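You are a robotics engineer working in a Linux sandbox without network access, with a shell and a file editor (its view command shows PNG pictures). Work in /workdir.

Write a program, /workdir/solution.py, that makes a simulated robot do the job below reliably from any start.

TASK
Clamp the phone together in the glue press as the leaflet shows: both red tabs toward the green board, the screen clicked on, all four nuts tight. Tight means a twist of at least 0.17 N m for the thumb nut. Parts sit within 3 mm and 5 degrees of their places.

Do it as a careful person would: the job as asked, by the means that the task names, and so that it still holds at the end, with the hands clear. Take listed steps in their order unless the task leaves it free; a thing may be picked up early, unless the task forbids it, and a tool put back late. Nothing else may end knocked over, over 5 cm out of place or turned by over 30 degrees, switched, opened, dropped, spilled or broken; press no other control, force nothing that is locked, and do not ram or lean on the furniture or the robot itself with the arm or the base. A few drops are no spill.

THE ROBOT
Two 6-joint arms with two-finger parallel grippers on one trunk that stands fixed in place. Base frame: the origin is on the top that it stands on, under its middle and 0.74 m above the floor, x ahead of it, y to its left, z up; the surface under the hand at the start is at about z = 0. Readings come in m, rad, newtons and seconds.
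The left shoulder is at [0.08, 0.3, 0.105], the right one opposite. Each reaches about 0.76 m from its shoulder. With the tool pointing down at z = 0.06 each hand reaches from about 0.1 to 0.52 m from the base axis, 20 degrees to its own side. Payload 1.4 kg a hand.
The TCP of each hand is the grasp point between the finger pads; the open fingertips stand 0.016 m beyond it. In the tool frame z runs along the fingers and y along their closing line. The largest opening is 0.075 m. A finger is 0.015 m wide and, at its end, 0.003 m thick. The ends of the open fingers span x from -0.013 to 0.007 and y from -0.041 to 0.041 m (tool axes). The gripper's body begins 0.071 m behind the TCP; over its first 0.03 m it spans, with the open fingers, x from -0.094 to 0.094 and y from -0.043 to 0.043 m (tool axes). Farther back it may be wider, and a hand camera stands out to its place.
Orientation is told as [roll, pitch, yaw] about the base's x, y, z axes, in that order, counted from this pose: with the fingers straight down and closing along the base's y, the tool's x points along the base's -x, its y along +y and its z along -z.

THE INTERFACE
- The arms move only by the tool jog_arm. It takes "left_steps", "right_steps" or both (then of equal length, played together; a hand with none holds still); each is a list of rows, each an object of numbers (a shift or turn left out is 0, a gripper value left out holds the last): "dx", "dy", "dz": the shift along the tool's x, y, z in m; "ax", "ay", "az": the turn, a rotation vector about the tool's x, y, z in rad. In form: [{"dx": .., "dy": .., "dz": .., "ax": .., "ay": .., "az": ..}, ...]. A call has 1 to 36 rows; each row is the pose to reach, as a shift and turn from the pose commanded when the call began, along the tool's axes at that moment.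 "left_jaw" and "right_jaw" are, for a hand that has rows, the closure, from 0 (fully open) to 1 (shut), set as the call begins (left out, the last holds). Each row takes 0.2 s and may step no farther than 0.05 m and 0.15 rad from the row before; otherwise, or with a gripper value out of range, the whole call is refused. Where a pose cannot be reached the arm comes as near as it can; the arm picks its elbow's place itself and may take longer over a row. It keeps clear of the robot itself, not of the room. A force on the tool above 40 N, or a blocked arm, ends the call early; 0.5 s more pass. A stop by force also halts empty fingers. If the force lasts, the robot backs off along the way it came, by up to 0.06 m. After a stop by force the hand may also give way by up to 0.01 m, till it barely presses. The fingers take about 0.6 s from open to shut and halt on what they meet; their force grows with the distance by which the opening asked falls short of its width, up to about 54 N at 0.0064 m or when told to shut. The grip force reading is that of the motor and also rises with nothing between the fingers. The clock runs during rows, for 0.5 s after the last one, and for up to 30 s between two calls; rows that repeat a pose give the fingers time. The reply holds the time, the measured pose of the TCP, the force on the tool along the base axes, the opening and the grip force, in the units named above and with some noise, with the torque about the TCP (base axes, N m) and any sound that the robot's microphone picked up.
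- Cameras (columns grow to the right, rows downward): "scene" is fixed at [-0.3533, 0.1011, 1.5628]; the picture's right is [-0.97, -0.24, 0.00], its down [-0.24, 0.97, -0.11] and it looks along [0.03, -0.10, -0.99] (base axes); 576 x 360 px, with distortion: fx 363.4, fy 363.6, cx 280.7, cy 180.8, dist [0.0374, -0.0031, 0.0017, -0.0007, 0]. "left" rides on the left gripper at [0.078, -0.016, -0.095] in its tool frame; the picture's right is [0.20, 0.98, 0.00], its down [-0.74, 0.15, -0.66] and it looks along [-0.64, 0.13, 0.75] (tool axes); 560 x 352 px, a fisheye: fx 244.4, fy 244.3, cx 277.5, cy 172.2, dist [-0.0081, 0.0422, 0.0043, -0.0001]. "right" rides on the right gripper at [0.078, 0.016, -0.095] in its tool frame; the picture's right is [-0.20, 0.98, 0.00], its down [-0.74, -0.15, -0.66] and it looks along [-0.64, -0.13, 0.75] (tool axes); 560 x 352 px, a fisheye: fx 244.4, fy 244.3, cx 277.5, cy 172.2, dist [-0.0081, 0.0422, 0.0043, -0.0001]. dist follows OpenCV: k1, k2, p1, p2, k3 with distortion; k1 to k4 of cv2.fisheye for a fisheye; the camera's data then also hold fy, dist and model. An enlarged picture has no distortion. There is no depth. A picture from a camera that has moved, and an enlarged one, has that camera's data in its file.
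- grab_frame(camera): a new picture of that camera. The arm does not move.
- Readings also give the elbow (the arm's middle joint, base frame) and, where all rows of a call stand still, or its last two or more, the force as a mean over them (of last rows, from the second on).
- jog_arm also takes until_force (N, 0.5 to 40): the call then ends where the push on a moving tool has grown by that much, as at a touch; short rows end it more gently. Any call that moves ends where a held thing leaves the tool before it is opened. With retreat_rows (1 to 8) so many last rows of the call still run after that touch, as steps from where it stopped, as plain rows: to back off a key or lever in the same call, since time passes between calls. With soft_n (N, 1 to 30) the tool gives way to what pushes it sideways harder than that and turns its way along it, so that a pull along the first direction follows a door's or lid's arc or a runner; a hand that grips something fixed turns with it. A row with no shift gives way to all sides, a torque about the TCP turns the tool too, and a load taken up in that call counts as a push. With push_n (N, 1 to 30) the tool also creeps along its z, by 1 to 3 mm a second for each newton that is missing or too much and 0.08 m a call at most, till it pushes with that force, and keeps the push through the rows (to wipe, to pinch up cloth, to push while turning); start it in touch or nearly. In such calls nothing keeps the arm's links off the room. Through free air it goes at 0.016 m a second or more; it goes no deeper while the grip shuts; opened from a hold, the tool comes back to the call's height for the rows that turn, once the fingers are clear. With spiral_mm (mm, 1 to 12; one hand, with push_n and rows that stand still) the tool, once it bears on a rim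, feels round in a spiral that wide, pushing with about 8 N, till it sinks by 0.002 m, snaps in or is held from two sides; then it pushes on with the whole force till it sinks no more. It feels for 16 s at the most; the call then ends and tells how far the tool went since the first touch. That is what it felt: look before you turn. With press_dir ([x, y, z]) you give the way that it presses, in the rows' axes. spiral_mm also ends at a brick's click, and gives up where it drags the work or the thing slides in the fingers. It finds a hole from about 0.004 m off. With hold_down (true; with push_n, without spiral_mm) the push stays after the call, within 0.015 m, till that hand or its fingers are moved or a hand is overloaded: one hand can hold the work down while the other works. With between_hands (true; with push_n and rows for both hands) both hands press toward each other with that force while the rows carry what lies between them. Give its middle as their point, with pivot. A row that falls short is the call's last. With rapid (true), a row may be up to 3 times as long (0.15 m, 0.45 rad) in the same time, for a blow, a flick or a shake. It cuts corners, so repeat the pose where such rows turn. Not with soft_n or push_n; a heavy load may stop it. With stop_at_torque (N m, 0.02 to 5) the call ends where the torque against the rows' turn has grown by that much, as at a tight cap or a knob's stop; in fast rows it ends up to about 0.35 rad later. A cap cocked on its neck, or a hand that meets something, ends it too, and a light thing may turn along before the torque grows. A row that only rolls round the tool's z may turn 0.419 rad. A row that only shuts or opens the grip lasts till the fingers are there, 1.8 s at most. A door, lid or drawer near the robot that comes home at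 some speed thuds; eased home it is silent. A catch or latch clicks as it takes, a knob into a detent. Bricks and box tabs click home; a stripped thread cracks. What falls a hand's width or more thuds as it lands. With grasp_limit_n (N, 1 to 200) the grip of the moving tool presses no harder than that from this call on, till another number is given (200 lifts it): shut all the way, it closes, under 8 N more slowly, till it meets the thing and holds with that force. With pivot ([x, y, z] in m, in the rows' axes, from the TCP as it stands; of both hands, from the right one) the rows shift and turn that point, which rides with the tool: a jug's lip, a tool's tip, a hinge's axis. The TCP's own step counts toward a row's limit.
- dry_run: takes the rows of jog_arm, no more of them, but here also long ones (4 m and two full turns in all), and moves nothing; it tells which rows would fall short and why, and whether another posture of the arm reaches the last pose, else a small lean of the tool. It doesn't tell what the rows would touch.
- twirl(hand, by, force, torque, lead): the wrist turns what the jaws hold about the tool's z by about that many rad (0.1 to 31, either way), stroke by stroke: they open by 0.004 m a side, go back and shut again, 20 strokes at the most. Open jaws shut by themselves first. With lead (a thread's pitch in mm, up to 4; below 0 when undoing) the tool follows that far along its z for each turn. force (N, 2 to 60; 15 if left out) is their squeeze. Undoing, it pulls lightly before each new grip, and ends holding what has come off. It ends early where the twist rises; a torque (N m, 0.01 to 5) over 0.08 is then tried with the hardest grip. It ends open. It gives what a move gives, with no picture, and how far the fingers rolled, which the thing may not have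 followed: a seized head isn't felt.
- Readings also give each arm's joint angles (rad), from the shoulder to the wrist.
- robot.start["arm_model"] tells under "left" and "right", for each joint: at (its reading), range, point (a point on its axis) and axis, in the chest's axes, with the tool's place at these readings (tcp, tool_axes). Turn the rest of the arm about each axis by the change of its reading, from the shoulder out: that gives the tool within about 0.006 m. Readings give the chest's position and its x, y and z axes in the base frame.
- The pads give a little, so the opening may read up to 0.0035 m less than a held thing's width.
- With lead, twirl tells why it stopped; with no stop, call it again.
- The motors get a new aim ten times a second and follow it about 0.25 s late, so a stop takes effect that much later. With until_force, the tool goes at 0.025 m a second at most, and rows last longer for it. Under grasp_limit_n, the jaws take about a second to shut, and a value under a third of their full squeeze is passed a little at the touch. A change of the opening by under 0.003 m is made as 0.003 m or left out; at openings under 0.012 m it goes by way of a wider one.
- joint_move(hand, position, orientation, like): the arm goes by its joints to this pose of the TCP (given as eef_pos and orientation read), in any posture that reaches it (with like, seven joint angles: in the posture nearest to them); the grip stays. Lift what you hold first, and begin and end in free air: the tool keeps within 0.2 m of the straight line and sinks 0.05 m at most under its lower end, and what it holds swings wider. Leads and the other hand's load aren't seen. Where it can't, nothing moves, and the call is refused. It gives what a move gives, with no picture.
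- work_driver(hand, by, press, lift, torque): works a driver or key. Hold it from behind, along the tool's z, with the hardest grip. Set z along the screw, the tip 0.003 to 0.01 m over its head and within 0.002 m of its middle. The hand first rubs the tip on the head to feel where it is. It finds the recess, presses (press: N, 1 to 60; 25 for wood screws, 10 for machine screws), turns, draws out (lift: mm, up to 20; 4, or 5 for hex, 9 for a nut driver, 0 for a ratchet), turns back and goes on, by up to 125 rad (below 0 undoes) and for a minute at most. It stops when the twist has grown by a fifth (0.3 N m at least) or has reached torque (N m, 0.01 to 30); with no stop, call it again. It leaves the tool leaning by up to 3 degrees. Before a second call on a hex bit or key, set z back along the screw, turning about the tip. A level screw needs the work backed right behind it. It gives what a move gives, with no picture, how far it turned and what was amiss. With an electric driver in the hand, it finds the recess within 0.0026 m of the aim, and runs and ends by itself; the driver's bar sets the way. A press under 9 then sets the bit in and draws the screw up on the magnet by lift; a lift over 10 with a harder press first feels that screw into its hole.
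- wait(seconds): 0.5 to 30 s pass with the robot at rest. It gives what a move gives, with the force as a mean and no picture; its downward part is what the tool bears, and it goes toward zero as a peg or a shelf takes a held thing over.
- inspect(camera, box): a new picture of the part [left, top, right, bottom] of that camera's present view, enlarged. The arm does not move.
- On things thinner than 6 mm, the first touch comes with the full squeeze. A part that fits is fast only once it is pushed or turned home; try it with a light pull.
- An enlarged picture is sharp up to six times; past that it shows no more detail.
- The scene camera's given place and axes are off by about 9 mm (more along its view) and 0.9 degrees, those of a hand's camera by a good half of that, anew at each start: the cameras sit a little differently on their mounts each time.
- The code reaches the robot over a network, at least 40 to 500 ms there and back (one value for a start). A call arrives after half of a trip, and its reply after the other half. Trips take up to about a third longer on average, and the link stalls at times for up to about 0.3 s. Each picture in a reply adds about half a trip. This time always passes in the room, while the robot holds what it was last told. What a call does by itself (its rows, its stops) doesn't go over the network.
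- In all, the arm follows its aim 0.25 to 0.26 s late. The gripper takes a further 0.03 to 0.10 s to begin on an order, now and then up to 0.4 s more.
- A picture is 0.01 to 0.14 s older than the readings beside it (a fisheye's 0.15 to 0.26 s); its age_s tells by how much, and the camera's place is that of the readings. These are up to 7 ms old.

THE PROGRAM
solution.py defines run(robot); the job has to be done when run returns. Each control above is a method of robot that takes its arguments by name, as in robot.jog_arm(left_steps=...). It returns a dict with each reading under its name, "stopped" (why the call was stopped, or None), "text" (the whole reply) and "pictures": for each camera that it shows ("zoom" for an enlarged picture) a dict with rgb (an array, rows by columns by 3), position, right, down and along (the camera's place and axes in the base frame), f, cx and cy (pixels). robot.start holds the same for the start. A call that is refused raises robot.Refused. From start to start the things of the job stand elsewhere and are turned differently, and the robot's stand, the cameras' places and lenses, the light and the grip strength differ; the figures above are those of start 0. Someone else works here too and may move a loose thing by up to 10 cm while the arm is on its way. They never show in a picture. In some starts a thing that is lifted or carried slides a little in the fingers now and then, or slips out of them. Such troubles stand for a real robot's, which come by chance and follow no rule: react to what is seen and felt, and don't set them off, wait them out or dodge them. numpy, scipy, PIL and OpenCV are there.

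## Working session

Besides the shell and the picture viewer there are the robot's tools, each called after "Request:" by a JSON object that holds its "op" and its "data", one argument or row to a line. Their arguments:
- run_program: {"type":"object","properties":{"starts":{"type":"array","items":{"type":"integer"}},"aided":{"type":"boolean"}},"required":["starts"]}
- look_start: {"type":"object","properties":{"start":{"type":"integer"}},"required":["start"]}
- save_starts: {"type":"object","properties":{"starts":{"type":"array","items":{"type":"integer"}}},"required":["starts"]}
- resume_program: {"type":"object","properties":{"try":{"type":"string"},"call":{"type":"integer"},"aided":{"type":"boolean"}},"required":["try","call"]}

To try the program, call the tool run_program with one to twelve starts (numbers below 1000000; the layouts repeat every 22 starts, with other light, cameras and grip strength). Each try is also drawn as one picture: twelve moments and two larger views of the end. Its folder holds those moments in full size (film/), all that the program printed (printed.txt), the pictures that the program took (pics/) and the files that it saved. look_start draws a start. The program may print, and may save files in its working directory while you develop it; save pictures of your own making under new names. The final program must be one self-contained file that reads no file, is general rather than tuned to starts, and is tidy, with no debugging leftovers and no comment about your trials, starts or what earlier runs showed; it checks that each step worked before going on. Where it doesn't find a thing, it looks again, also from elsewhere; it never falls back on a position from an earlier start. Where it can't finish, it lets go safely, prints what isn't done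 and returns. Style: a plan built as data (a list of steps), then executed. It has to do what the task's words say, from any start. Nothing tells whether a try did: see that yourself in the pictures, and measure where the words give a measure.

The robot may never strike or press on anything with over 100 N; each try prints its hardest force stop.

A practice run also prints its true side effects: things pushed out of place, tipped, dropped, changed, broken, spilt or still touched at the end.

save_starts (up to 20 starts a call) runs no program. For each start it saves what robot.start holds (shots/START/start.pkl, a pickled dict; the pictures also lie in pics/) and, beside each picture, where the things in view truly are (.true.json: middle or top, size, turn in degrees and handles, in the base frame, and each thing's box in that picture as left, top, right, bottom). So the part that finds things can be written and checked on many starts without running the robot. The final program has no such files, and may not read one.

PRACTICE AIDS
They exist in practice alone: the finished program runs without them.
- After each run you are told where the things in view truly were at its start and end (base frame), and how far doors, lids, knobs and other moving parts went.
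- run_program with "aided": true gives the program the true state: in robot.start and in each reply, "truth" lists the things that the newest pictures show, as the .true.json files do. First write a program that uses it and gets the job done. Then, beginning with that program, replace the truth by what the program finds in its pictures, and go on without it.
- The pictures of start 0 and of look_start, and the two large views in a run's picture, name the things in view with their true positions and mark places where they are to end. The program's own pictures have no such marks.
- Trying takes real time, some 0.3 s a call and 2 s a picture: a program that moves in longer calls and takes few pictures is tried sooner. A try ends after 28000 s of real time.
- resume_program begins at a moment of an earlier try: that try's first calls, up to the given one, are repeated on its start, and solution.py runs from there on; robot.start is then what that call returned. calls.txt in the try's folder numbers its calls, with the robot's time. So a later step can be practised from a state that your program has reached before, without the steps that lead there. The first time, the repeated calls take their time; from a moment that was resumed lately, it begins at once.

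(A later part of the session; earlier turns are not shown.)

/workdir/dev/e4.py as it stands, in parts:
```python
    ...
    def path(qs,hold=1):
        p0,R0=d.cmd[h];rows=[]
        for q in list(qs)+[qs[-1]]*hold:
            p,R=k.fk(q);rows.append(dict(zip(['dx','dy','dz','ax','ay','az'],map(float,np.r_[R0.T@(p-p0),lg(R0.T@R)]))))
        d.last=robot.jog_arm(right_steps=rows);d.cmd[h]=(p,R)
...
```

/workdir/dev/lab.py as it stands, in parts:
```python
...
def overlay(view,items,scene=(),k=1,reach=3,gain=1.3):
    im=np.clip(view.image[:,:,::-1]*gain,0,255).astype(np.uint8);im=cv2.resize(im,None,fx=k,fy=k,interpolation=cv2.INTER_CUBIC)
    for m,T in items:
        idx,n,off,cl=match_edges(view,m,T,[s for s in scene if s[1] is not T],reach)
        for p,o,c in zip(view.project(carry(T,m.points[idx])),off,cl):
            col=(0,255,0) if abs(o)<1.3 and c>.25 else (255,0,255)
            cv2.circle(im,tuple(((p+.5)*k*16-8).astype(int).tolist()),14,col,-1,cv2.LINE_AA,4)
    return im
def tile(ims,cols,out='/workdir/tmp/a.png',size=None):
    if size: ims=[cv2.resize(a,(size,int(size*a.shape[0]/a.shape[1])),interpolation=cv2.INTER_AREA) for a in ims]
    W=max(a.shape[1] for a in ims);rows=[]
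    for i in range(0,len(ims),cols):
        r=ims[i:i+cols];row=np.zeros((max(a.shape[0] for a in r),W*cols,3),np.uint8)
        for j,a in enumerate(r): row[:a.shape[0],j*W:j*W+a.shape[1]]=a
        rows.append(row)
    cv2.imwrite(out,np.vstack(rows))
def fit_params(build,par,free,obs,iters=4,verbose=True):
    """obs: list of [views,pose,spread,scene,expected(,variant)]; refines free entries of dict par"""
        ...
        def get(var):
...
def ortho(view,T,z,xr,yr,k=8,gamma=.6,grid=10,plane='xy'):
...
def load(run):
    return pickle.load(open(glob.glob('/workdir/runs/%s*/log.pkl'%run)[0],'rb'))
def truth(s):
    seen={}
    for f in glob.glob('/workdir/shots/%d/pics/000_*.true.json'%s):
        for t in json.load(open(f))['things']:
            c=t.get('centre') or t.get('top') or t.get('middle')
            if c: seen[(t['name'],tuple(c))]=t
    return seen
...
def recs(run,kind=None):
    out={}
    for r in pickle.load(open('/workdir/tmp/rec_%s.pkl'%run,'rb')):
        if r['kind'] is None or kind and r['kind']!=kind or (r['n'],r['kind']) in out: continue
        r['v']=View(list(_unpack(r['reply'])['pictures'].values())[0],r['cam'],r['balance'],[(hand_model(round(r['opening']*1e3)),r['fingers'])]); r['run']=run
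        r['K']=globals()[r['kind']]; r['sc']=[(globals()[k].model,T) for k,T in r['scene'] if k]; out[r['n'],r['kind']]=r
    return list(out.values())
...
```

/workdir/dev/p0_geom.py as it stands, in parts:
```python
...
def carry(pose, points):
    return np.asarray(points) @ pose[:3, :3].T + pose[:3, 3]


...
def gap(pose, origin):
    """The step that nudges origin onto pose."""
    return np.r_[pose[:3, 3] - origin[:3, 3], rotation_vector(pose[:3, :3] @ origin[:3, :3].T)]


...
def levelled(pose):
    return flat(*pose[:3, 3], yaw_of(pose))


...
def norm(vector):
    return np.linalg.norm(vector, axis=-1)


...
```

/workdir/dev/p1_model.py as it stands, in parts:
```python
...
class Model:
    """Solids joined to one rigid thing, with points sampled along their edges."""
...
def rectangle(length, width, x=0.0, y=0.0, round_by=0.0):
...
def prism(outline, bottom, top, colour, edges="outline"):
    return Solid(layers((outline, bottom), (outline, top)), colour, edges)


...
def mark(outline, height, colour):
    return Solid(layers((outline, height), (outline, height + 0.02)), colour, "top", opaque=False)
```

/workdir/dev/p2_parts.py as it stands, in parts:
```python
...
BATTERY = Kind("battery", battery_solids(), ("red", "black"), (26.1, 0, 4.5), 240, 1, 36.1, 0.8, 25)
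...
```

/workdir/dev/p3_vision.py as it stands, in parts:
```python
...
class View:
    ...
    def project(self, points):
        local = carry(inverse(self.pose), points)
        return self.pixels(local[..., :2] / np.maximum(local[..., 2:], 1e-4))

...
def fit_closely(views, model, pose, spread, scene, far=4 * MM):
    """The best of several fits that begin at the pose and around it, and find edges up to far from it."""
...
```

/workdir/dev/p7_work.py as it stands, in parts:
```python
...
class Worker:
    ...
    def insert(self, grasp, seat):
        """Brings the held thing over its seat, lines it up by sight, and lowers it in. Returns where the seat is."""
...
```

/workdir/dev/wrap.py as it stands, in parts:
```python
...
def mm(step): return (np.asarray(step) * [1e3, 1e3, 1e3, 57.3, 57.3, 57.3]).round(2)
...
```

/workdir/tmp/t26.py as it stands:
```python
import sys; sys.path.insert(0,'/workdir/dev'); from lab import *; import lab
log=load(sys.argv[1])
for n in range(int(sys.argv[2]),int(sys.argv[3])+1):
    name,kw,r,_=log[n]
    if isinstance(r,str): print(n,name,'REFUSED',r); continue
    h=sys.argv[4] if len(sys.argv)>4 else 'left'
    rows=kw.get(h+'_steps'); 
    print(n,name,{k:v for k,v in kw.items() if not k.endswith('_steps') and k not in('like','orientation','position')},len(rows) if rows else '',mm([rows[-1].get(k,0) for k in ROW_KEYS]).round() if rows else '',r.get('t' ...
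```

```bash
cd /workdir; sed -n 240,275p runs/020_start15/printed.txt | cut -c1-220; python tmp/t26.py 020_start15 40 47 left | cut -c1-250;  python tmp/t26.py 020_start15 400 407 right | cut -c1-250; python - <<'E'
import sys; sys.path.insert(0,'/workdir/dev'); from lab import *
log=load('020_start15'); print(log[45][2]['text']); print(log[405][2]['text'][:400])
E
```

```text
[#384 t=888 r=1049]   settled [ 0.18  1.47  1.26  0.1  -0.02 -0.04]
[#385 t=890 r=1051]   lowered 12.0 [ 0.36 -0.1   0.05  0.13 -0.09  0.01] [1.7, 4.1, 0.6]
[#386 t=893 r=1053]   lowered 1.0 [-1.09  0.75 -0.88 -0.02  0.04  0.19] [0.9, 1.0, 0.5]
[#392 t=899 r=1060]   press 0.89 433 [ 0.03 -0.5  -0.19 -0.22  0.15 -0.06] f 407
[#392 t=899 r=1061]   seat clamp bar 0.95 188 [ 1.79 -0.04 -0.89 -3.63  2.2  -0.1 ]
[#396 t=905 r=1067]   press 0.91 670 [-1.39  0.35 -1.73 -0.05  0.35  0.22] f 586
[#396 t=905 r=1068]   seat clamp bar 0.98 168 [-0.49  0.84 -1.84  0.2  -0.65 -0.09]
[#396 t=905 r=1068] ===== put clamp bar 2 over its studs cpu 215
[#396 t=905 r=1068] plan right clamp bar direct cost 0.79 hold [  -4.94    0.     17.96   28.16   -0.   -177.8 ] open 0.0318
[#398 t=913 r=1074] things GONE []
[#400 t=915 r=1077]   close 0.93 125 [-0.77 -0.75 -0.74 -0.22  0.6  -0.16] at [ 396.56 -154.29    9.05    0.65   -0.51   84.36] f 549
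[#402 t=919 r=1080]   down [ 0.95 -0.27  0.77 -0.12 -0.03 -0.08] [0.2, 0.1, 0.1]
[#403 t=920 r=1081]   grip 0.017 55.3 [-0.15  0.   -1.33  0.   -0.11  0.  ]
#405 jog_arm stopped in row 7 (right hand): the held thing left the tool 
[#405 t=924 r=1085]   STOP [-2.6, -1.1, -0.8] [0.04, -0.01, -0.03] 0.0
Trouble: the clamp bar is not in the fingers.
[#406 t=925 r=1085] TROUBLE
[#409 t=928 r=1088] things 
     clamp bar      [ 357. -164.    4.    2.   11.  105.] merit 52 NEW GONE []
[#409 t=928 r=1092] plan right clamp bar direct cost 2.49 hold [ -7.51   1.97  19.62  -7.86 -27.96   1.96] open 0.0318
[#411 t=939 r=1099] things GONE []
[#413 t=943 r=1103]   close 0.95 204 [-0.24 -1.44  0.33  1.81 -4.7  -0.09] at [ 359.53 -164.15   10.64   -0.41    0.46  103.99] f 544
[#415 t=947 r=1106]   down [-0.23 -0.51  0.46 -0.07 -0.05  0.02] [0.6, -0.5, 1.3]
[#416 t=949 r=1107]   grip 0.017 55.2 [-0.26  0.   -0.64  0.   -0.07  0.  ]
[#420 t=955 r=1116]   press 0.9 402 [ 1.53  0.18  1.09 -0.27  0.15 -0.07] f 570
[#420 t=955 r=1116]   load 0 0.95 101 [-0.36 -0.18  0.3   0.01 -0.03 -0.23]
[#420 t=955 r=1116]   off [ 3.68  1.47 -1.13 -0.51 -0.2  -0.01]
[#423 t=967 r=1128]   settled [-0.17 -0.55  0.62 -0.07  0.13  0.05]
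[#424 t=969 r=1130]   lowered 12.0 [ 0.33 -1.38 -0.66 -0.19  0.15 -0.05] [-0.7, 0.9, 0.3]
[#425 t=972 r=1132]   lowered 1.0 [-0.46  0.19 -0.71 -0.06  0.1   0.02] [-0.3, -0.6, -0.4]
[#431 t=978 r=1139]   press 0.9 491 [-0.91  1.01  1.   -0.1  -0.14  0.1 ] f 532
[#431 t=978 r=1140]   seat clamp bar 0.99 107 [ 1.06  0.33 -1.04  0.08 -0.08 -0.31]
[#431 t=978 r=1140] ===== screw nut 1 on cpu 224
[#431 t=978 r=1143] plan left thumb nut direct cost 0.53 hold [ 0.   0.  19.5  0.   0.  45. ] open 0.0376
[#436 t=999 r=1158] things GONE []
[#438 t=1003 r=1165]   close 0.94 102 [-0.57 -1.26  0.96 -0.22 -0.61  0.  ] at [383.11  55.59  -0.36  -0.16  -0.18   0.03] f 934
40 jog_arm {'left_jaw': 1.0, 'grasp_limit_n': 45} 2 [0. 0. 0. 0. 0. 0.] 126.4 [0.433, 0.1335, 0.0222] [-0.04, -0.101, -1.112] 0.0193 [3.4, -2.1, 6.1] None
41 jog_arm {} 5 [ -1.  -2. -16.   0.  -0.   0.] 128.1 [0.4325, 0.1326, 0.0346] [-0.042, -0.098, -1.114] 0.0193 [-0.1, 0.6, -2.1] None
42 jog_arm {} 22 [  -7. -185.   -9.  -11.    0.  -61.] 133.3 [0.267, 0.048, 0.0554] [0.049, -0.096, -0.047] 0.0193 [0.8, 0.3, 0.3] None
43 grab_frame {'camera': 'left'}   None None None None None None
44 inspect {'camera': 'left', 'box': [221, 107, 428, 123]}   None None None None None None
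45 jog_arm {} 15 [ 0.  1. -1. -0.  1. -0.] 136.5 [0.2695, 0.0461, 0.0562] [0.049, -0.084, -0.04] 0.0 [1.0, -0.3, -0.9] stopped in row 8 (left hand): the held thing left the tool; the commanded pose is now the measured one
46 joint_move {'hand': 'left'}   137.3 [0.2703, 0.0455, 0.0564] [0.045, -0.087, -0.044] 0.0 [-0.2, -1.4, 0.1] None
47 joint_move {'hand': 'left'}   138.2 [0.2703, 0.0455, 0.0564] [0.045, -0.087, -0.044] 0.0 [-0.1, 0.4, -0.5] None
400 inspect {'camera': 'right', 'box': [158, 117, 385, 133]}   None None None None None None
401 jog_arm {} 4 [-5. -1.  5.  1. -1.  1.] 917.4 [0.4029, -0.1521, 0.0442] [0.056, 0.349, -1.628] 0.0322 [-1.0, 0.1, 0.3] None
402 jog_arm {'until_force': 14.0} 5 [-4.  1. 13. -0.  0. -0.] 919.1 [0.4026, -0.1519, 0.0315] [0.059, 0.349, -1.627] 0.0322 [0.2, 0.1, 0.1] None
403 jog_arm {'right_jaw': 1.0, 'grasp_limit_n': 50} 2 [0. 0. 0. 0. 0. 0.] 920.4 [0.4027, -0.1515, 0.0311] [0.063, 0.349, -1.627] 0.017 [-1.3, 0.1, 3.6] None
404 jog_arm {} 5 [  7.  -1. -14.   0.   1.  -0.] 922.1 [0.4006, -0.151, 0.0431] [0.059, 0.349, -1.625] 0.017 [0.7, -0.7, -2.0] None
405 jog_arm {} 36 [ 146.  -74.  -37.   21.   -8. -157.] 924.2 [0.3925, -0.1368, 0.1053] [0.106, 0.316, -1.429] 0.0 [-2.6, -1.1, -0.8] stopped in row 7 (right hand): the held thing left the tool; the commanded pose is now the measured one
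406 joint_move {'hand': 'right'}   925.1 [0.3921, -0.137, 0.1053] [0.106, 0.314, -1.424] 0.0 [-0.2, 0.3, 0.1] None
407 joint_move {'hand': 'right'}   925.9 [0.3921, -0.1371, 0.1053] [0.106, 0.314, -1.424] 0.0 [-0.3, -0.3, -0.2] None
t: 136.5
left_eef_pos: [0.2695, 0.0461, 0.0562]
left_orientation: [0.049, -0.084, -0.04]
left_contact_force: [1.0, -0.3, -0.9]
left_ft_torque: [0.02, 0.02, -0.01]
left_gripper_width: 0.0
left_finger_force: 26.4
left_joint angles: [0.834, 0.339, 0.0, 1.693, 1.089, 1.665, 0.796]
left_elbow: [0.1319, 0.2199, 0.3538]
right_eef_pos: [0.1605, -0.4613, 0.1124]
right_orientation: [-0.008, 0.262, -1.004]
right_contact_force: [-0.4, 0.3, -0.1]
right_ft_torque: [-0.02, 0.01, 0.03]
right_gripper_width: 0.075
right_finger_force: 0.2
right_joint angles: [-1.005, 0.094, 0.0, 1.855, 1.454, 1.58, 0.0]
right_elbow: [0.0839, -0.338, 0.3679]
left joints allow a turn about the tool's z of: [2.967, -1.222]
chest position: [0.0, 0.0, 0.105]
chest axes: [[1.0, 0.0, 0.0], [0.0, 1.0, 0.0], [0.0, 0.0, 1.0]]
stopped in row 8 (left hand): the held thing left the tool; the commanded pose is now the measured one
t: 924.2
left_eef_pos: [0.1631, 0.4595, 0.1124]
left_orientation: [-0.004, 0.262, 1.005]
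left_contact_force: [-0.5, 0.1, 0.2]
left_ft_torque: [0.02, -0.01, -0.01]
left_gripper_width: 0.075
left_finger_force: 0.0
left_joint angles: [-1.002, 0.094, 0.0, 1.855, 1.454, 1.566, 0.003]
left_elbow: [0.0842, 0.3379, 0.368]
right_eef_pos: [0.3925, -0.1368, 0.1053]
right_orientation: [0.106, 0.316, -1.429]
r
```

```bash
cd /workdir; cat > tmp/t30.py <<'E'
import sys; sys.path.insert(0,'/workdir/dev'); from lab import *
ims=[]
for run in ('020_start2','020_start8','020_start15','020_start19'):
    for r in recs(run,'BATTERY'):
        print(run,r['n'],r['who'],round(r['support'],2),r['count'],mm(gap(r['pose'],np.eye(4))).round(1),round(r['v'].f))
E
python tmp/t30.py
```

```text
020_start2 103 take 0.48 53 [351.1 -77.8  -0.1   0.2  -0.    2.4] 932
020_start2 110 sight_load 0.78 72 [265.8 -27.2  34.1   1.2   1.4 -90.5] 468
020_start2 123 seated 1.0 40 [263.4 -30.   20.6   0.1   0.2 -90.5] 401
020_start8 108 take 0.89 161 [ 138.4  170.5   -3.     2.2   -0.6 -127.5] 927
020_start8 124 take 0.92 165 [ 138.3  170.1   -2.7    1.7   -0.3 -127.1] 930
020_start8 138 take 0.91 163 [ 139.9  171.8   -1.1   -1.9    0.  -127.5] 923
020_start8 177 take 0.86 154 [ 139.9  171.1   -2.2   -2.1   -0.2 -127.7] 933
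020_start8 194 take 0.87 156 [ 141.9  178.6    3.     0.3    1.5 -126.8] 933
020_start8 202 sight_load 0.95 86 [278.9 -31.4  33.    0.   -0.8 -91.3] 503
020_start8 212 seated 1.0 40 [277.  -28.9  21.9  -0.2  -0.2 -89.4] 477
020_start15 57 take 0.89 138 [278.2 202.8   8.2  -0.    1.3  16.6] 930
020_start15 129 take 0.91 164 [268.7 -30.2  -1.7   0.3   2.2   1.1] 930
020_start15 137 sight_load 1.0 40 [262.6 122.6  33.6  -0.3  -0.3 -90. ] 551
020_start15 148 seated 1.0 40 [264.2 122.4  19.8   0.6   0.5 -90.9] 514
020_start15 151 seated 1.0 40 [265.6 123.3  20.    0.6   0.3 -91.2] 508
020_start15 154 seated 1.0 40 [264.2 121.9  20.5   0.5   0.6 -90.9] 501
020_start19 118 take 0.91 118 [282.  328.8  -1.6   0.3   1.5 178.4] 916
020_start19 132 take 0.86 154 [271.5  60.3  -0.1  -0.5  -0.4  -0.1] 934
020_start19 139 sight_load 1.0 40 [287.  218.5  33.5   1.1   1.4 -89.6] 575
020_start19 150 seated 1.0 40 [287.2 219.8  20.    0.6   0.5 -90. ] 533
020_start19 153 seated 1.0 40 [288.5 220.8  20.3   0.5   0.2 -90.4] 480
020_start19 161 take 0.77 67 [295.1 219.6  22.    0.5   0.6 -89.8] 933
020_start19 173 take 0.66 58 [296.3 219.7  22.8   0.    0.1 -90.1] 930
020_start19 185 take 0.65 56 [296.9 222.   23.1  -0.3  -0.2 -90.4] 925
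020_start19 198 take 0.64 54 [296.8 220.9  21.5   0.2   0.1 -90.2] 929
020_start19 206 sight_load 0.52 34 [285.3 219.7  32.8   1.6   1.7 -90.2] 539
020_start19 209 sight_load 0.68 27 [286.6 220.6  32.4  -0.2   0.5 -90.4] 566
020_start19 212 sight_load 0.54 45 [284.7 214.5  41.2   0.    0.2 -90.6] 529
020_start19 215 sight_load 0.67 56 [283.3 214.1  44.   -0.6   0.7 -90.7] 538
```

```bash
cd /workdir; cat > tmp/t31.py <<'E'
import sys; sys.path.insert(0,'/workdir/dev'); from lab import *
ims=[]
want={('020_start2',103),('020_start2',110),('020_start2',123),('020_start8',108),('020_start8',202),('020_start8',212),('020_start15',129),('020_start15',137),('020_start15',148)}
for run in ('020_start2','020_start8','020_start15'):
    for r in recs(run,'BATTERY'):
        if (run,r['n']) in want:
            v=r['v']; im=overlay(v,[(BATTERY.model,r['pose'])],r['sc'],k=2,gain=2.0)
            p=v.project(carry(r['pose'],BATTERY.model.corners))*2; c=p.mean(0); h=int(np.ptp(p,axis=0).max()/2*1.35)
            im=cv2.getRectSubPix(im,(2*h,2*h),tuple(c)); im=cv2.resize(im,(500,500),interpolation=cv2.INTER_AREA); cv2.putText(im,'%s %d'%(run,r['n']),(5,20),0,.6,(0,255,255),1); ims.append(im)
tile(ims,3)
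E
python tmp/t31.py
```

```text
(no output)
```

View /workdir/tmp/a.png

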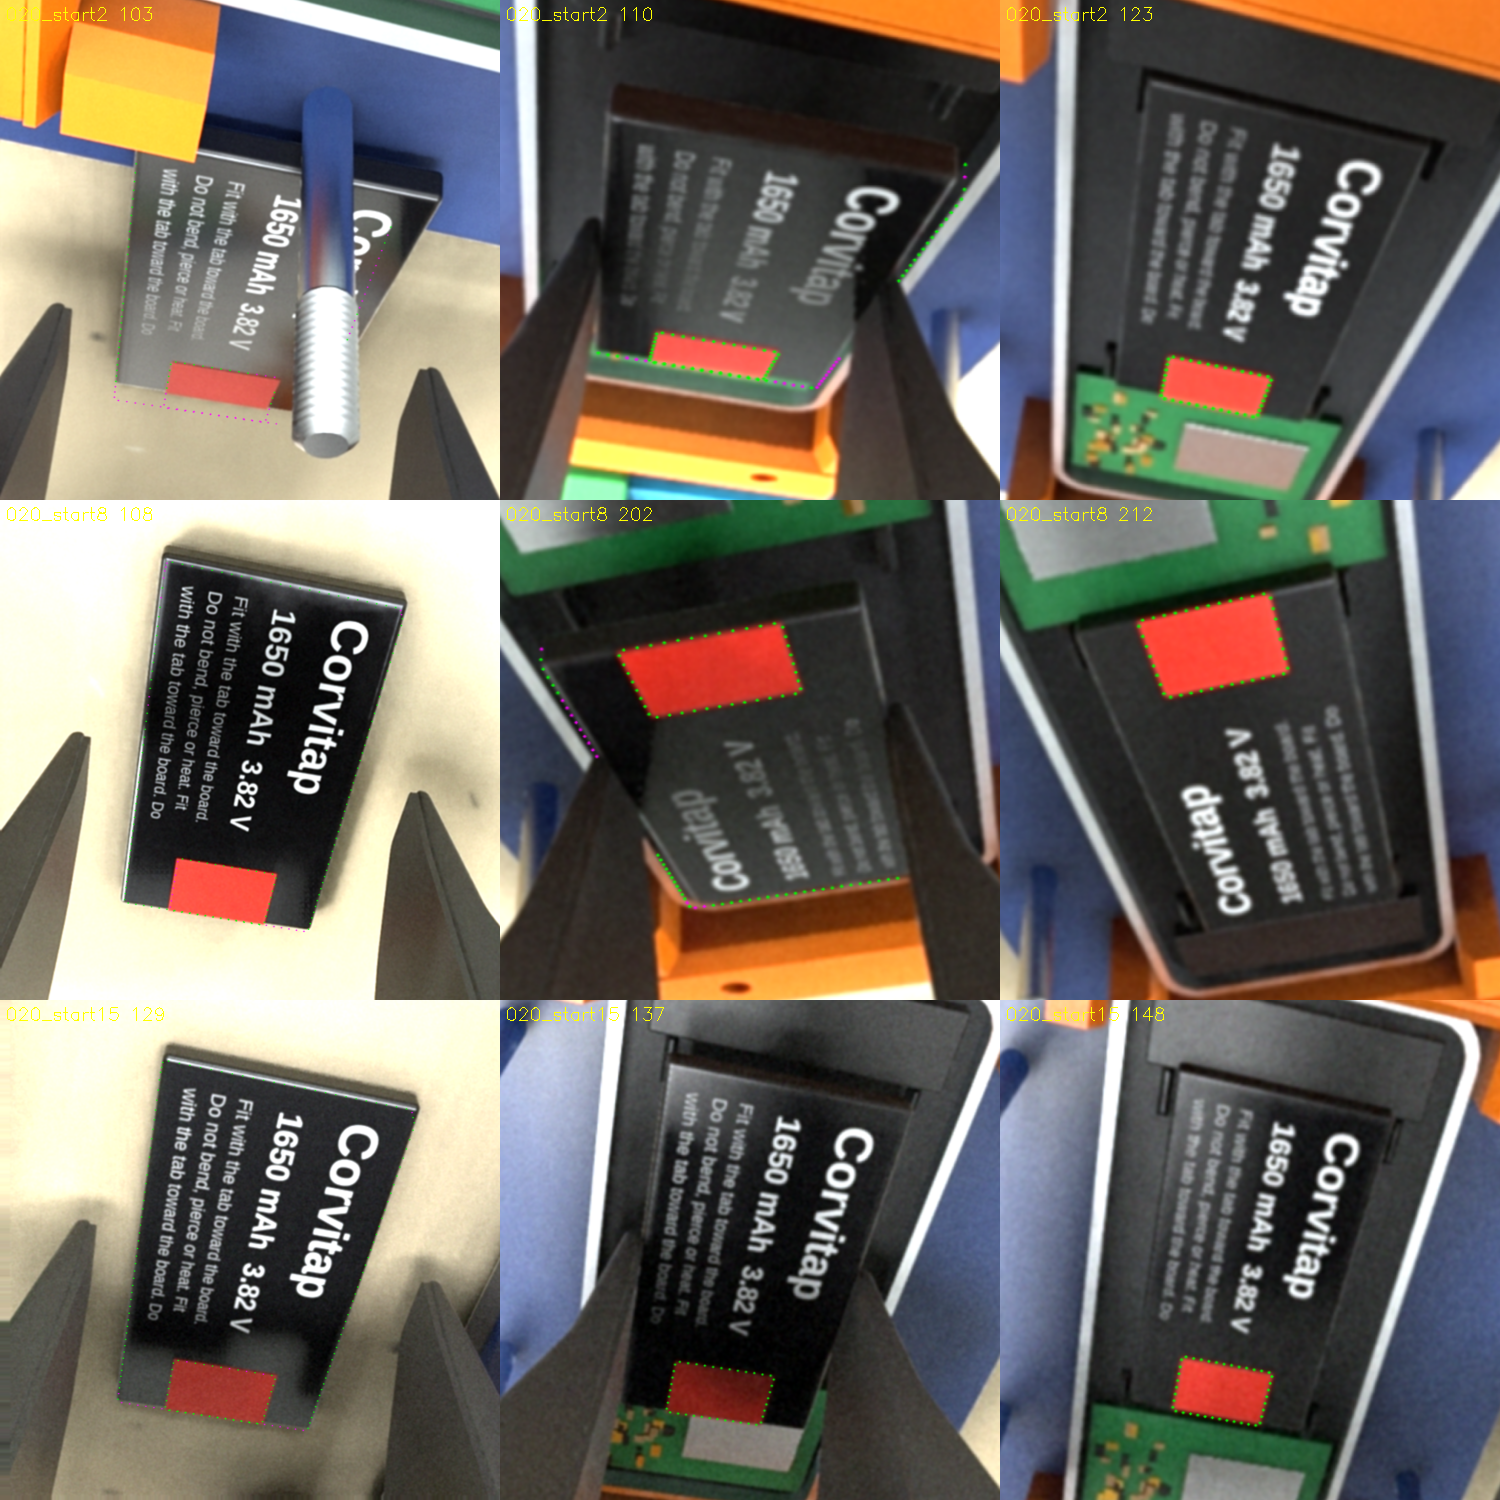

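```bash
cd /workdir; python - <<'E'
import sys; sys.path.insert(0,'/workdir/dev'); from lab import *
for k,t in truth(8).items():
    if 'batt' in k[0] or 'body' in k[0]: print(t)
ims=[]
for run,n in (('020_start8',108),('020_start8',194),('020_start15',129),('020_start19',132)):
    r=[r for r in recs(run,'BATTERY') if r['n']==n][0]
    ims.append(ortho(r['v'],r['pose'],4.5,(-40,40),(-24,24),k=9))
for run,n in (('020_start8',212),('020_start2',123),('020_start15',148),('020_start19',161)):
    r=[r for r in recs(run,'BATTERY') if r['n']==n][0]
    ims.append(ortho(r['v'],r['pose'],4.5,(-40,40),(-24,24),k=9,gamma=.4))
tile(ims,2)
E
```

```text
{'name': 'open phone body', 'centre': [0.252, 0.189, 0.015], 'size': [0.124, 0.058, 0.006], 'yaw': -92.0, 'tilt': 0, 'foot_top_z': [0.012, 0.019], 'box': [71, -124, 258, -19]}
{'name': 'slim battery', 'centre': [0.132, 0.175, 0.002], 'size': [0.065, 0.036, 0.004], 'yaw': -127.0, 'tilt': 0, 'foot_top_z': [0.0, 0.004]}
```

View /workdir/tmp/a.png

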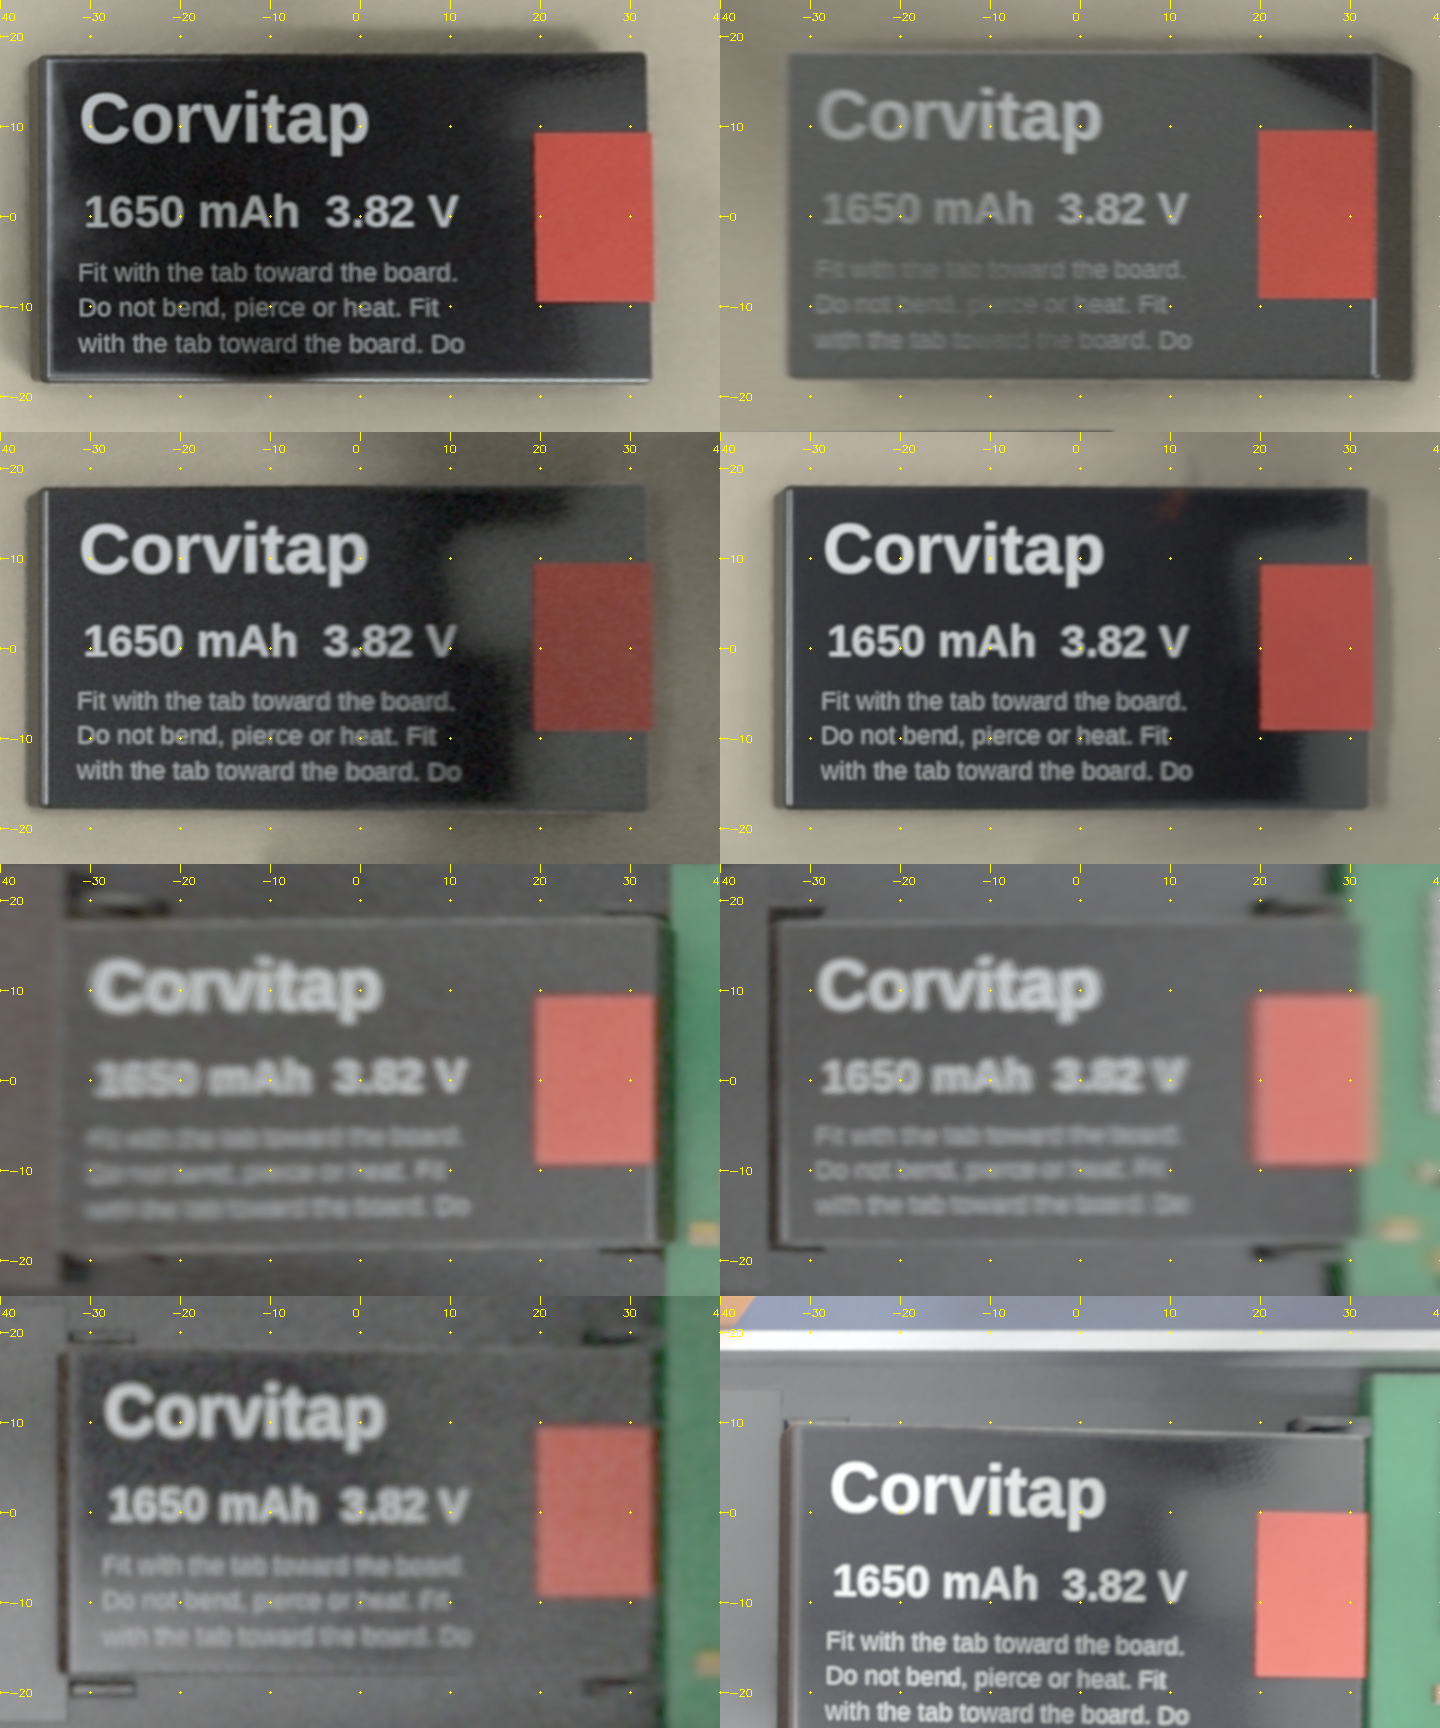

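```bash
cd /workdir; cat >> dev/lab.py <<'E'
def truth_at(log,n):
    tr=log[n][2].get('truth')
    th=tr['things'] if isinstance(tr,dict) and 'things' in tr else tr
    if isinstance(th,dict): th=[t for v in th.values() for t in (v['things'] if isinstance(v,dict) else v)]
    return th or []
def true_at(log,n,name,near=None):
    for k in range(n,max(0,n-8),-1):
        if isinstance(log[k][2],str): continue
        c=[t for t in truth_at(log,k) if name in t['name']]
        if c: return c[0] if near is None else min(c,key=lambda t:norm(np.array(t['centre'])-near))
E
python - <<'E'
import sys; sys.path.insert(0,'/workdir/dev'); from lab import *
log=load('020_start8')
for t in truth_at(log,212): print(t)
E
```

```text
{'name': 'end stop', 'centre': [0.265, 0.027, 0.025], 'size': [0.032, 0.076, 0.026], 'yaw': 90.0, 'tilt': 0, 'foot_top_z': [0.012, 0.038]}
{'name': 'end stop', 'centre': [0.265, -0.107, 0.025], 'size': [0.032, 0.076, 0.026], 'yaw': -90.0, 'tilt': 0, 'foot_top_z': [0.012, 0.038]}
{'name': 'open phone body', 'centre': [0.265, -0.039, 0.023], 'size': [0.124, 0.058, 0.006], 'yaw': -90.0, 'tilt': 0, 'foot_top_z': [0.02, 0.027]}
{'name': 'slim battery', 'centre': [0.264, -0.031, 0.026], 'size': [0.065, 0.036, 0.004], 'yaw': -89.0, 'tilt': 1, 'foot_top_z': [0.024, 0.029]}
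{'name': 'press pad', 'centre': [0.165, -0.241, 0.016], 'size': [0.122, 0.057, 0.008], 'yaw': -102.0, 'tilt': 0, 'foot_top_z': [0.012, 0.02]}
{'name': 'pressure plate', 'centre': [0.276, -0.227, 0.024], 'size': [0.123, 0.058, 0.026], 'yaw': -95.0, 'tilt': 10, 'foot_top_z': [0.0, 0.047]}
{'name': 'clamp bar', 'centre': [0.326, -0.274, 0.017], 'size': [0.018, 0.12, 0.01], 'yaw': -12.0, 'tilt': 0, 'foot_top_z': [0.012, 0.022]}
{'name': 'clamp bar', 'centre': [0.375, -0.284, 0.017], 'size': [0.018, 0.12, 0.01], 'yaw': -12.0, 'tilt': 0, 'foot_top_z': [0.012, 0.022]}
{'name': 'replacement screen', 'centre': [0.348, 0.186, 0.013], 'size': [0.124, 0.058, 0.002], 'yaw': -92.0, 'tilt': 0, 'foot_top_z': [0.012, 0.014]}
{'name': 'thumb nut', 'centre': [0.12, 0.059, 0.007], 'size': [0.024, 0.024, 0.014], 'yaw': -178.0, 'tilt': 0, 'foot_top_z': [0.0, 0.014]}
{'name': 'thumb nut', 'centre': [0.369, -0.094, 0.007], 'size': [0.024, 0.024, 0.014], 'yaw': 104.0, 'tilt': 0, 'foot_top_z': [0.0, 0.014]}
{'name': 'thumb nut', 'centre': [0.355, -0.011, 0.007], 'size': [0.024, 0.024, 0.014], 'yaw': -13.0, 'tilt': 0, 'foot_top_z': [0.0, 0.014]}
{'name': 'thumb nut', 'centre': [0.143, -0.074, 0.007], 'size': [0.024, 0.024, 0.014], 'yaw': 154.0, 'tilt': 0, 'foot_top_z': [0.0, 0.014]}
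{'name': 'cracked lcd', 'centre': [0.24, 0.47, 0.015], 'size': [0.047, 0.04, 0.005], 'yaw': -90.0, 'tilt': 0, 'foot_top_z': [0.012, 0.017]}
{'name': 'parts rest', 'centre': [0.24, 0.47, 0.006], 'size': [0.058, 0.08, 0.012], 'yaw': -90.0, 'tilt': 0, 'foot_top_z': [0.0, 0.012]}
{'name': 'handset back cover', 'centre': [0.255, 0.66, 0.038], 'size': [0.132, 0.056, 0.011], 'yaw': -90.0, 'tilt': 0, 'foot_top_z': [0.033, 0.043]}
```

```bash
cd /workdir; cat > tmp/t32.py <<'E'
import sys; sys.path.insert(0,'/workdir/dev'); from lab import *
def build(p):
    return Model([prism(rectangle(p['L'],p['W']),0,p['H'],'black'), mark(rectangle(p['l'],p['w']),p['H'],'sheen'), mark(rectangle(p['tl'],p['tw'],p['tx']),p['H']+p['tz'],'red')],1.5)
par=dict(L=65,W=36,H=4.5,l=64.8,w=35.8,tl=13,tw=18.4,tx=26.1,tz=.03)
obs=[];R=[]
for run in ('020_start2','020_start8','020_start15','020_start19'):
    log=load(run)
    for r in recs(run,'BATTERY'):
        if r['support']>.8 and r['who']=='take':
            T=levelled(r['pose']); t=true_at(log,r['n'],'battery'); T[2,3]=t['foot_top_z'][0]
            m=build(par); f=fit_closely([r['v']],m,T,[.003]*3+[.008,.008,.04],r['sc'])
            print(run,r['n'],round(f.support,2),f.count,mm(gap(f.pose,T)),t['tilt'])
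            obs.append([[r['v']],f.pose,[.003]*2+[.002,.008,.008,.04],r['sc'],T])
par=fit_params(build,par,['L','H','l','w','tl','tw','tx','tz'],obs,6)
for o in obs: print(mm(gap(o[1],o[4])))
E
python tmp/t32.py
```

```text
020_start8 108 0.88 276 [ 1.49  2.86 -0.14  0.16 -0.04  0.03] 0
020_start8 124 0.87 272 [ 0.08  0.16 -2.41  0.47 -1.43  0.  ] 0
020_start8 138 0.86 267 [-0.97 -1.86 -2.65  0.1  -0.74  0.21] 0
020_start8 177 0.88 276 [-0.26 -0.57 -2.57 -0.8   0.11  0.26] 0
020_start8 194 0.83 259 [-0.58 -0.54  3.39  1.25  0.23  0.19] 0
020_start15 57 0.8 230 [-0.95 -0.36 -3.24 -0.01  0.35 -0.15] 0
020_start15 129 0.85 266 [-0.15 -0.03 -1.44  0.37  2.27  0.01] 0
020_start19 118 0.94 205 [ 0.03 -0.09 -1.47 -0.77  0.21  0.01] 0
020_start19 132 0.85 264 [ 0.24 -0.02  0.05 -0.34  0.26  0.02] 0
med 0.377 L=65.37(0.08) H=4.37(0.06) l=65.10(0.08) w=36.00(0.02) tl=12.85(0.04) tw=18.54(0.03) tx=26.34(0.04) tz=0.09(0.03)
med 0.235 L=65.25(0.08) H=4.38(0.06) l=65.10(0.08) w=36.01(0.02) tl=12.61(0.05) tw=18.48(0.04) tx=26.35(0.04) tz=0.06(0.04)
[ 1.36  2.71 -0.18  0.51  0.32  0.07]
[-0.06 -0.07 -2.69  0.44 -1.42 -0.02]
[-1.1  -2.13 -3.11 -0.08 -0.92  0.19]
[-0.44 -0.87 -2.9  -0.98 -0.07  0.27]
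[-0.23 -0.13  3.28  0.95  0.39 -0.04]
[-0.57 -0.15 -3.73  0.09  0.39 -0.12]
[ 0.09  0.01 -1.67  0.35  2.3   0.03]
[-0.05  0.17 -1.77 -0.86  0.07 -0.09]
[ 0.5   0.03 -0.29 -0.26  0.4   0.03]
```

```bash
cd /workdir; cat >> tmp/t32.py <<'E'
ims=[]
for o in (obs[0],obs[1],obs[6],obs[4]):
    v=o[0][0]; m=build(par); im=overlay(v,[(m,o[1])],o[3],k=2,gain=1.5)
    p=v.project(carry(o[1],m.corners))*2; c=p.mean(0); h=int(np.ptp(p,axis=0).max()/2*1.15)
    ims.append(cv2.resize(cv2.getRectSubPix(im,(2*h,2*h),tuple(c)),(750,750),interpolation=cv2.INTER_AREA))
tile(ims,2)
E
python tmp/t32.py >/dev/null
```

```text
(no output)
```

View /workdir/tmp/a.png

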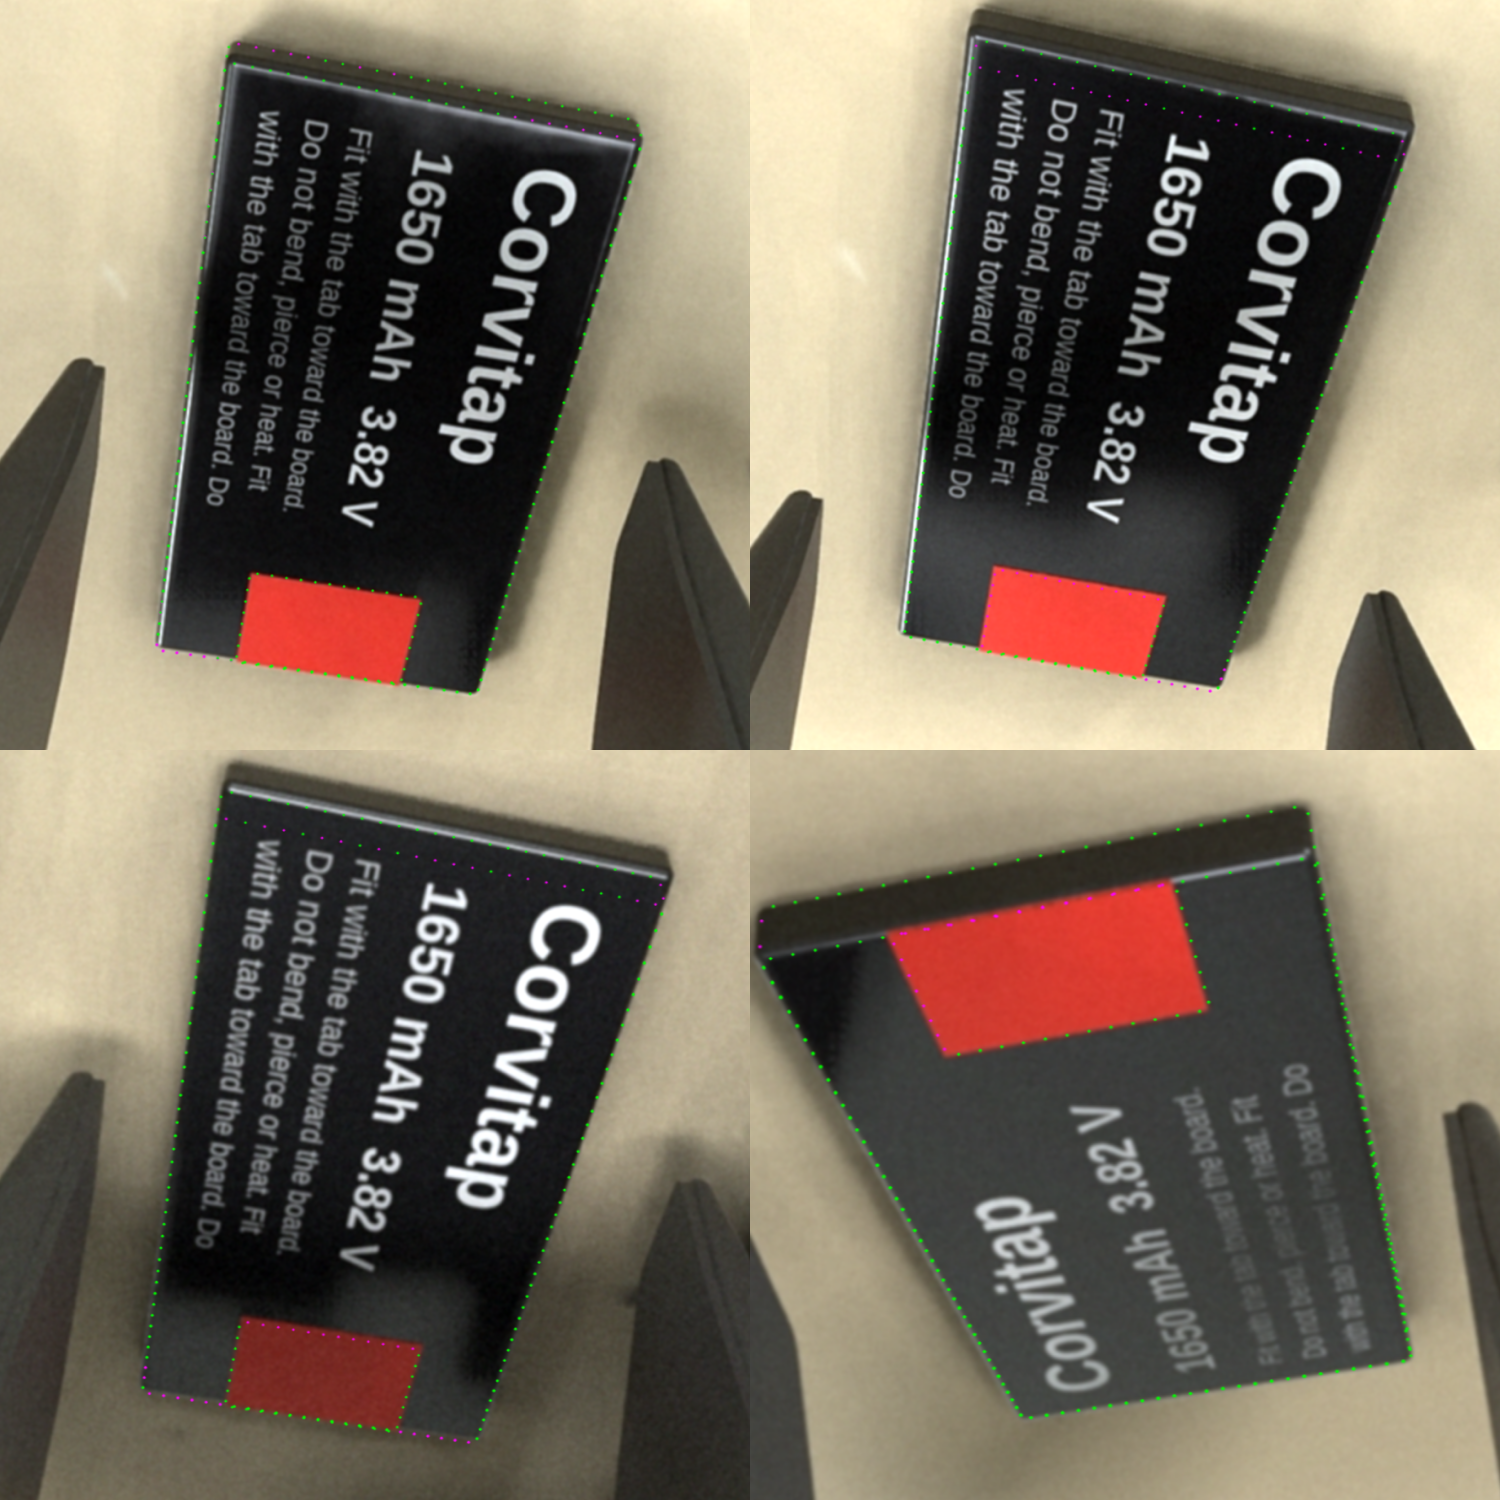

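```bash
cd /workdir; cat > tmp/t32.py <<'E'
import sys; sys.path.insert(0,'/workdir/dev'); from lab import *
def build(p):
    return Model([prism(rectangle(p['l'],p['w']),0,4.5,'dark','none'), mark(rectangle(p['l'],p['w']),4.5,'black'), mark(rectangle(p['tl'],p['tw'],p['tx']),4.5+p['tz'],'red')],1.5)
par=dict(l=64.8,w=35.8,tl=13,tw=18.4,tx=26.1,tz=.03)
obs=[];R=[]
for run in ('020_start2','020_start8','020_start15','020_start19'):
    log=load(run)
    for r in recs(run,'BATTERY'):
        if r['support']>.8 and r['who']=='take':
            T=levelled(r['pose']); t=true_at(log,r['n'],'battery'); T[2,3]=t['foot_top_z'][0]
            m=build(par); f=fit_closely([r['v']],m,T,[.003]*3+[.012,.012,.04],r['sc'])
            print(run,r['n'],round(f.support,2),f.count,mm(gap(f.pose,T)),t['tilt'])
            obs.append([[r['v']],f.pose,[.003]*2+[.002,.008,.008,.04],r['sc'],T])
par=fit_params(build,par,['l','tl','tw','tx','tz'],obs,6)
for o in obs: print(mm(gap(o[1],o[4])))
ims=[]
for o in (obs[0],obs[1],obs[6],obs[4]):
    v=o[0][0]; m=build(par); im=overlay(v,[(m,o[1])],o[3],k=2,gain=1.5)
    p=v.project(carry(o[1],m.corners))*2; c=p.mean(0); h=int(np.ptp(p,axis=0).max()/2*1.15)
    ims.append(cv2.resize(cv2.getRectSubPix(im,(2*h,2*h),tuple(c)),(750,750),interpolation=cv2.INTER_AREA))
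tile(ims,2)
E
python tmp/t32.py
```

```text
020_start8 108 0.88 152 [ 0.97  1.52 -1.77 -0.76 -0.38 -0.21] 0
020_start8 124 0.9 155 [ 1.11  1.68 -1.64 -0.94  0.04 -0.24] 0
020_start8 138 0.9 155 [-0.42 -1.06 -2.15 -0.96  0.03  0.02] 0
020_start8 177 0.92 159 [-0.18 -0.42 -2.23 -0.92 -0.24  0.25] 0
020_start8 194 0.87 150 [-1.2  -1.05  3.96  1.16  0.52 -0.05] 0
020_start15 57 0.84 145 [-1.04 -0.37 -3.13  0.17  0.52 -0.11] 0
020_start15 129 0.87 149 [-2.1  -0.17 -0.5   0.    0.34 -0.14] 0
020_start19 118 0.83 118 [-0.55  1.31 -3.2  -1.08  0.46  0.19] 0
020_start19 132 0.94 161 [ 0.04 -0.06  0.4  -0.37  0.46  0.06] 0
med 0.261 l=64.89(0.09) tl=12.64(0.04) tw=18.42(0.03) tx=26.34(0.05) tz=0.14(0.04)
med 0.183 l=65.04(0.09) tl=12.65(0.04) tw=18.37(0.04) tx=26.34(0.05) tz=0.25(0.04)
[ 0.96  1.49 -1.88  0.12 -0.22 -0.12]
[ 1.13  1.69 -1.67 -0.42 -0.   -0.15]
[-0.38 -0.99 -2.13 -0.22  0.01  0.12]
[-0.16 -0.38 -2.25 -0.28 -0.18  0.28]
[-1.19 -1.06  3.92  1.05  0.46 -0.03]
[-1.07 -0.36 -3.24  0.09  1.05 -0.05]
[-2.05 -0.14 -0.74  0.15  0.83 -0.12]
[-0.01  0.03 -1.66 -0.35  0.06 -0.09]
[ 0.05 -0.02  0.13 -0.01  1.08  0.14]
```

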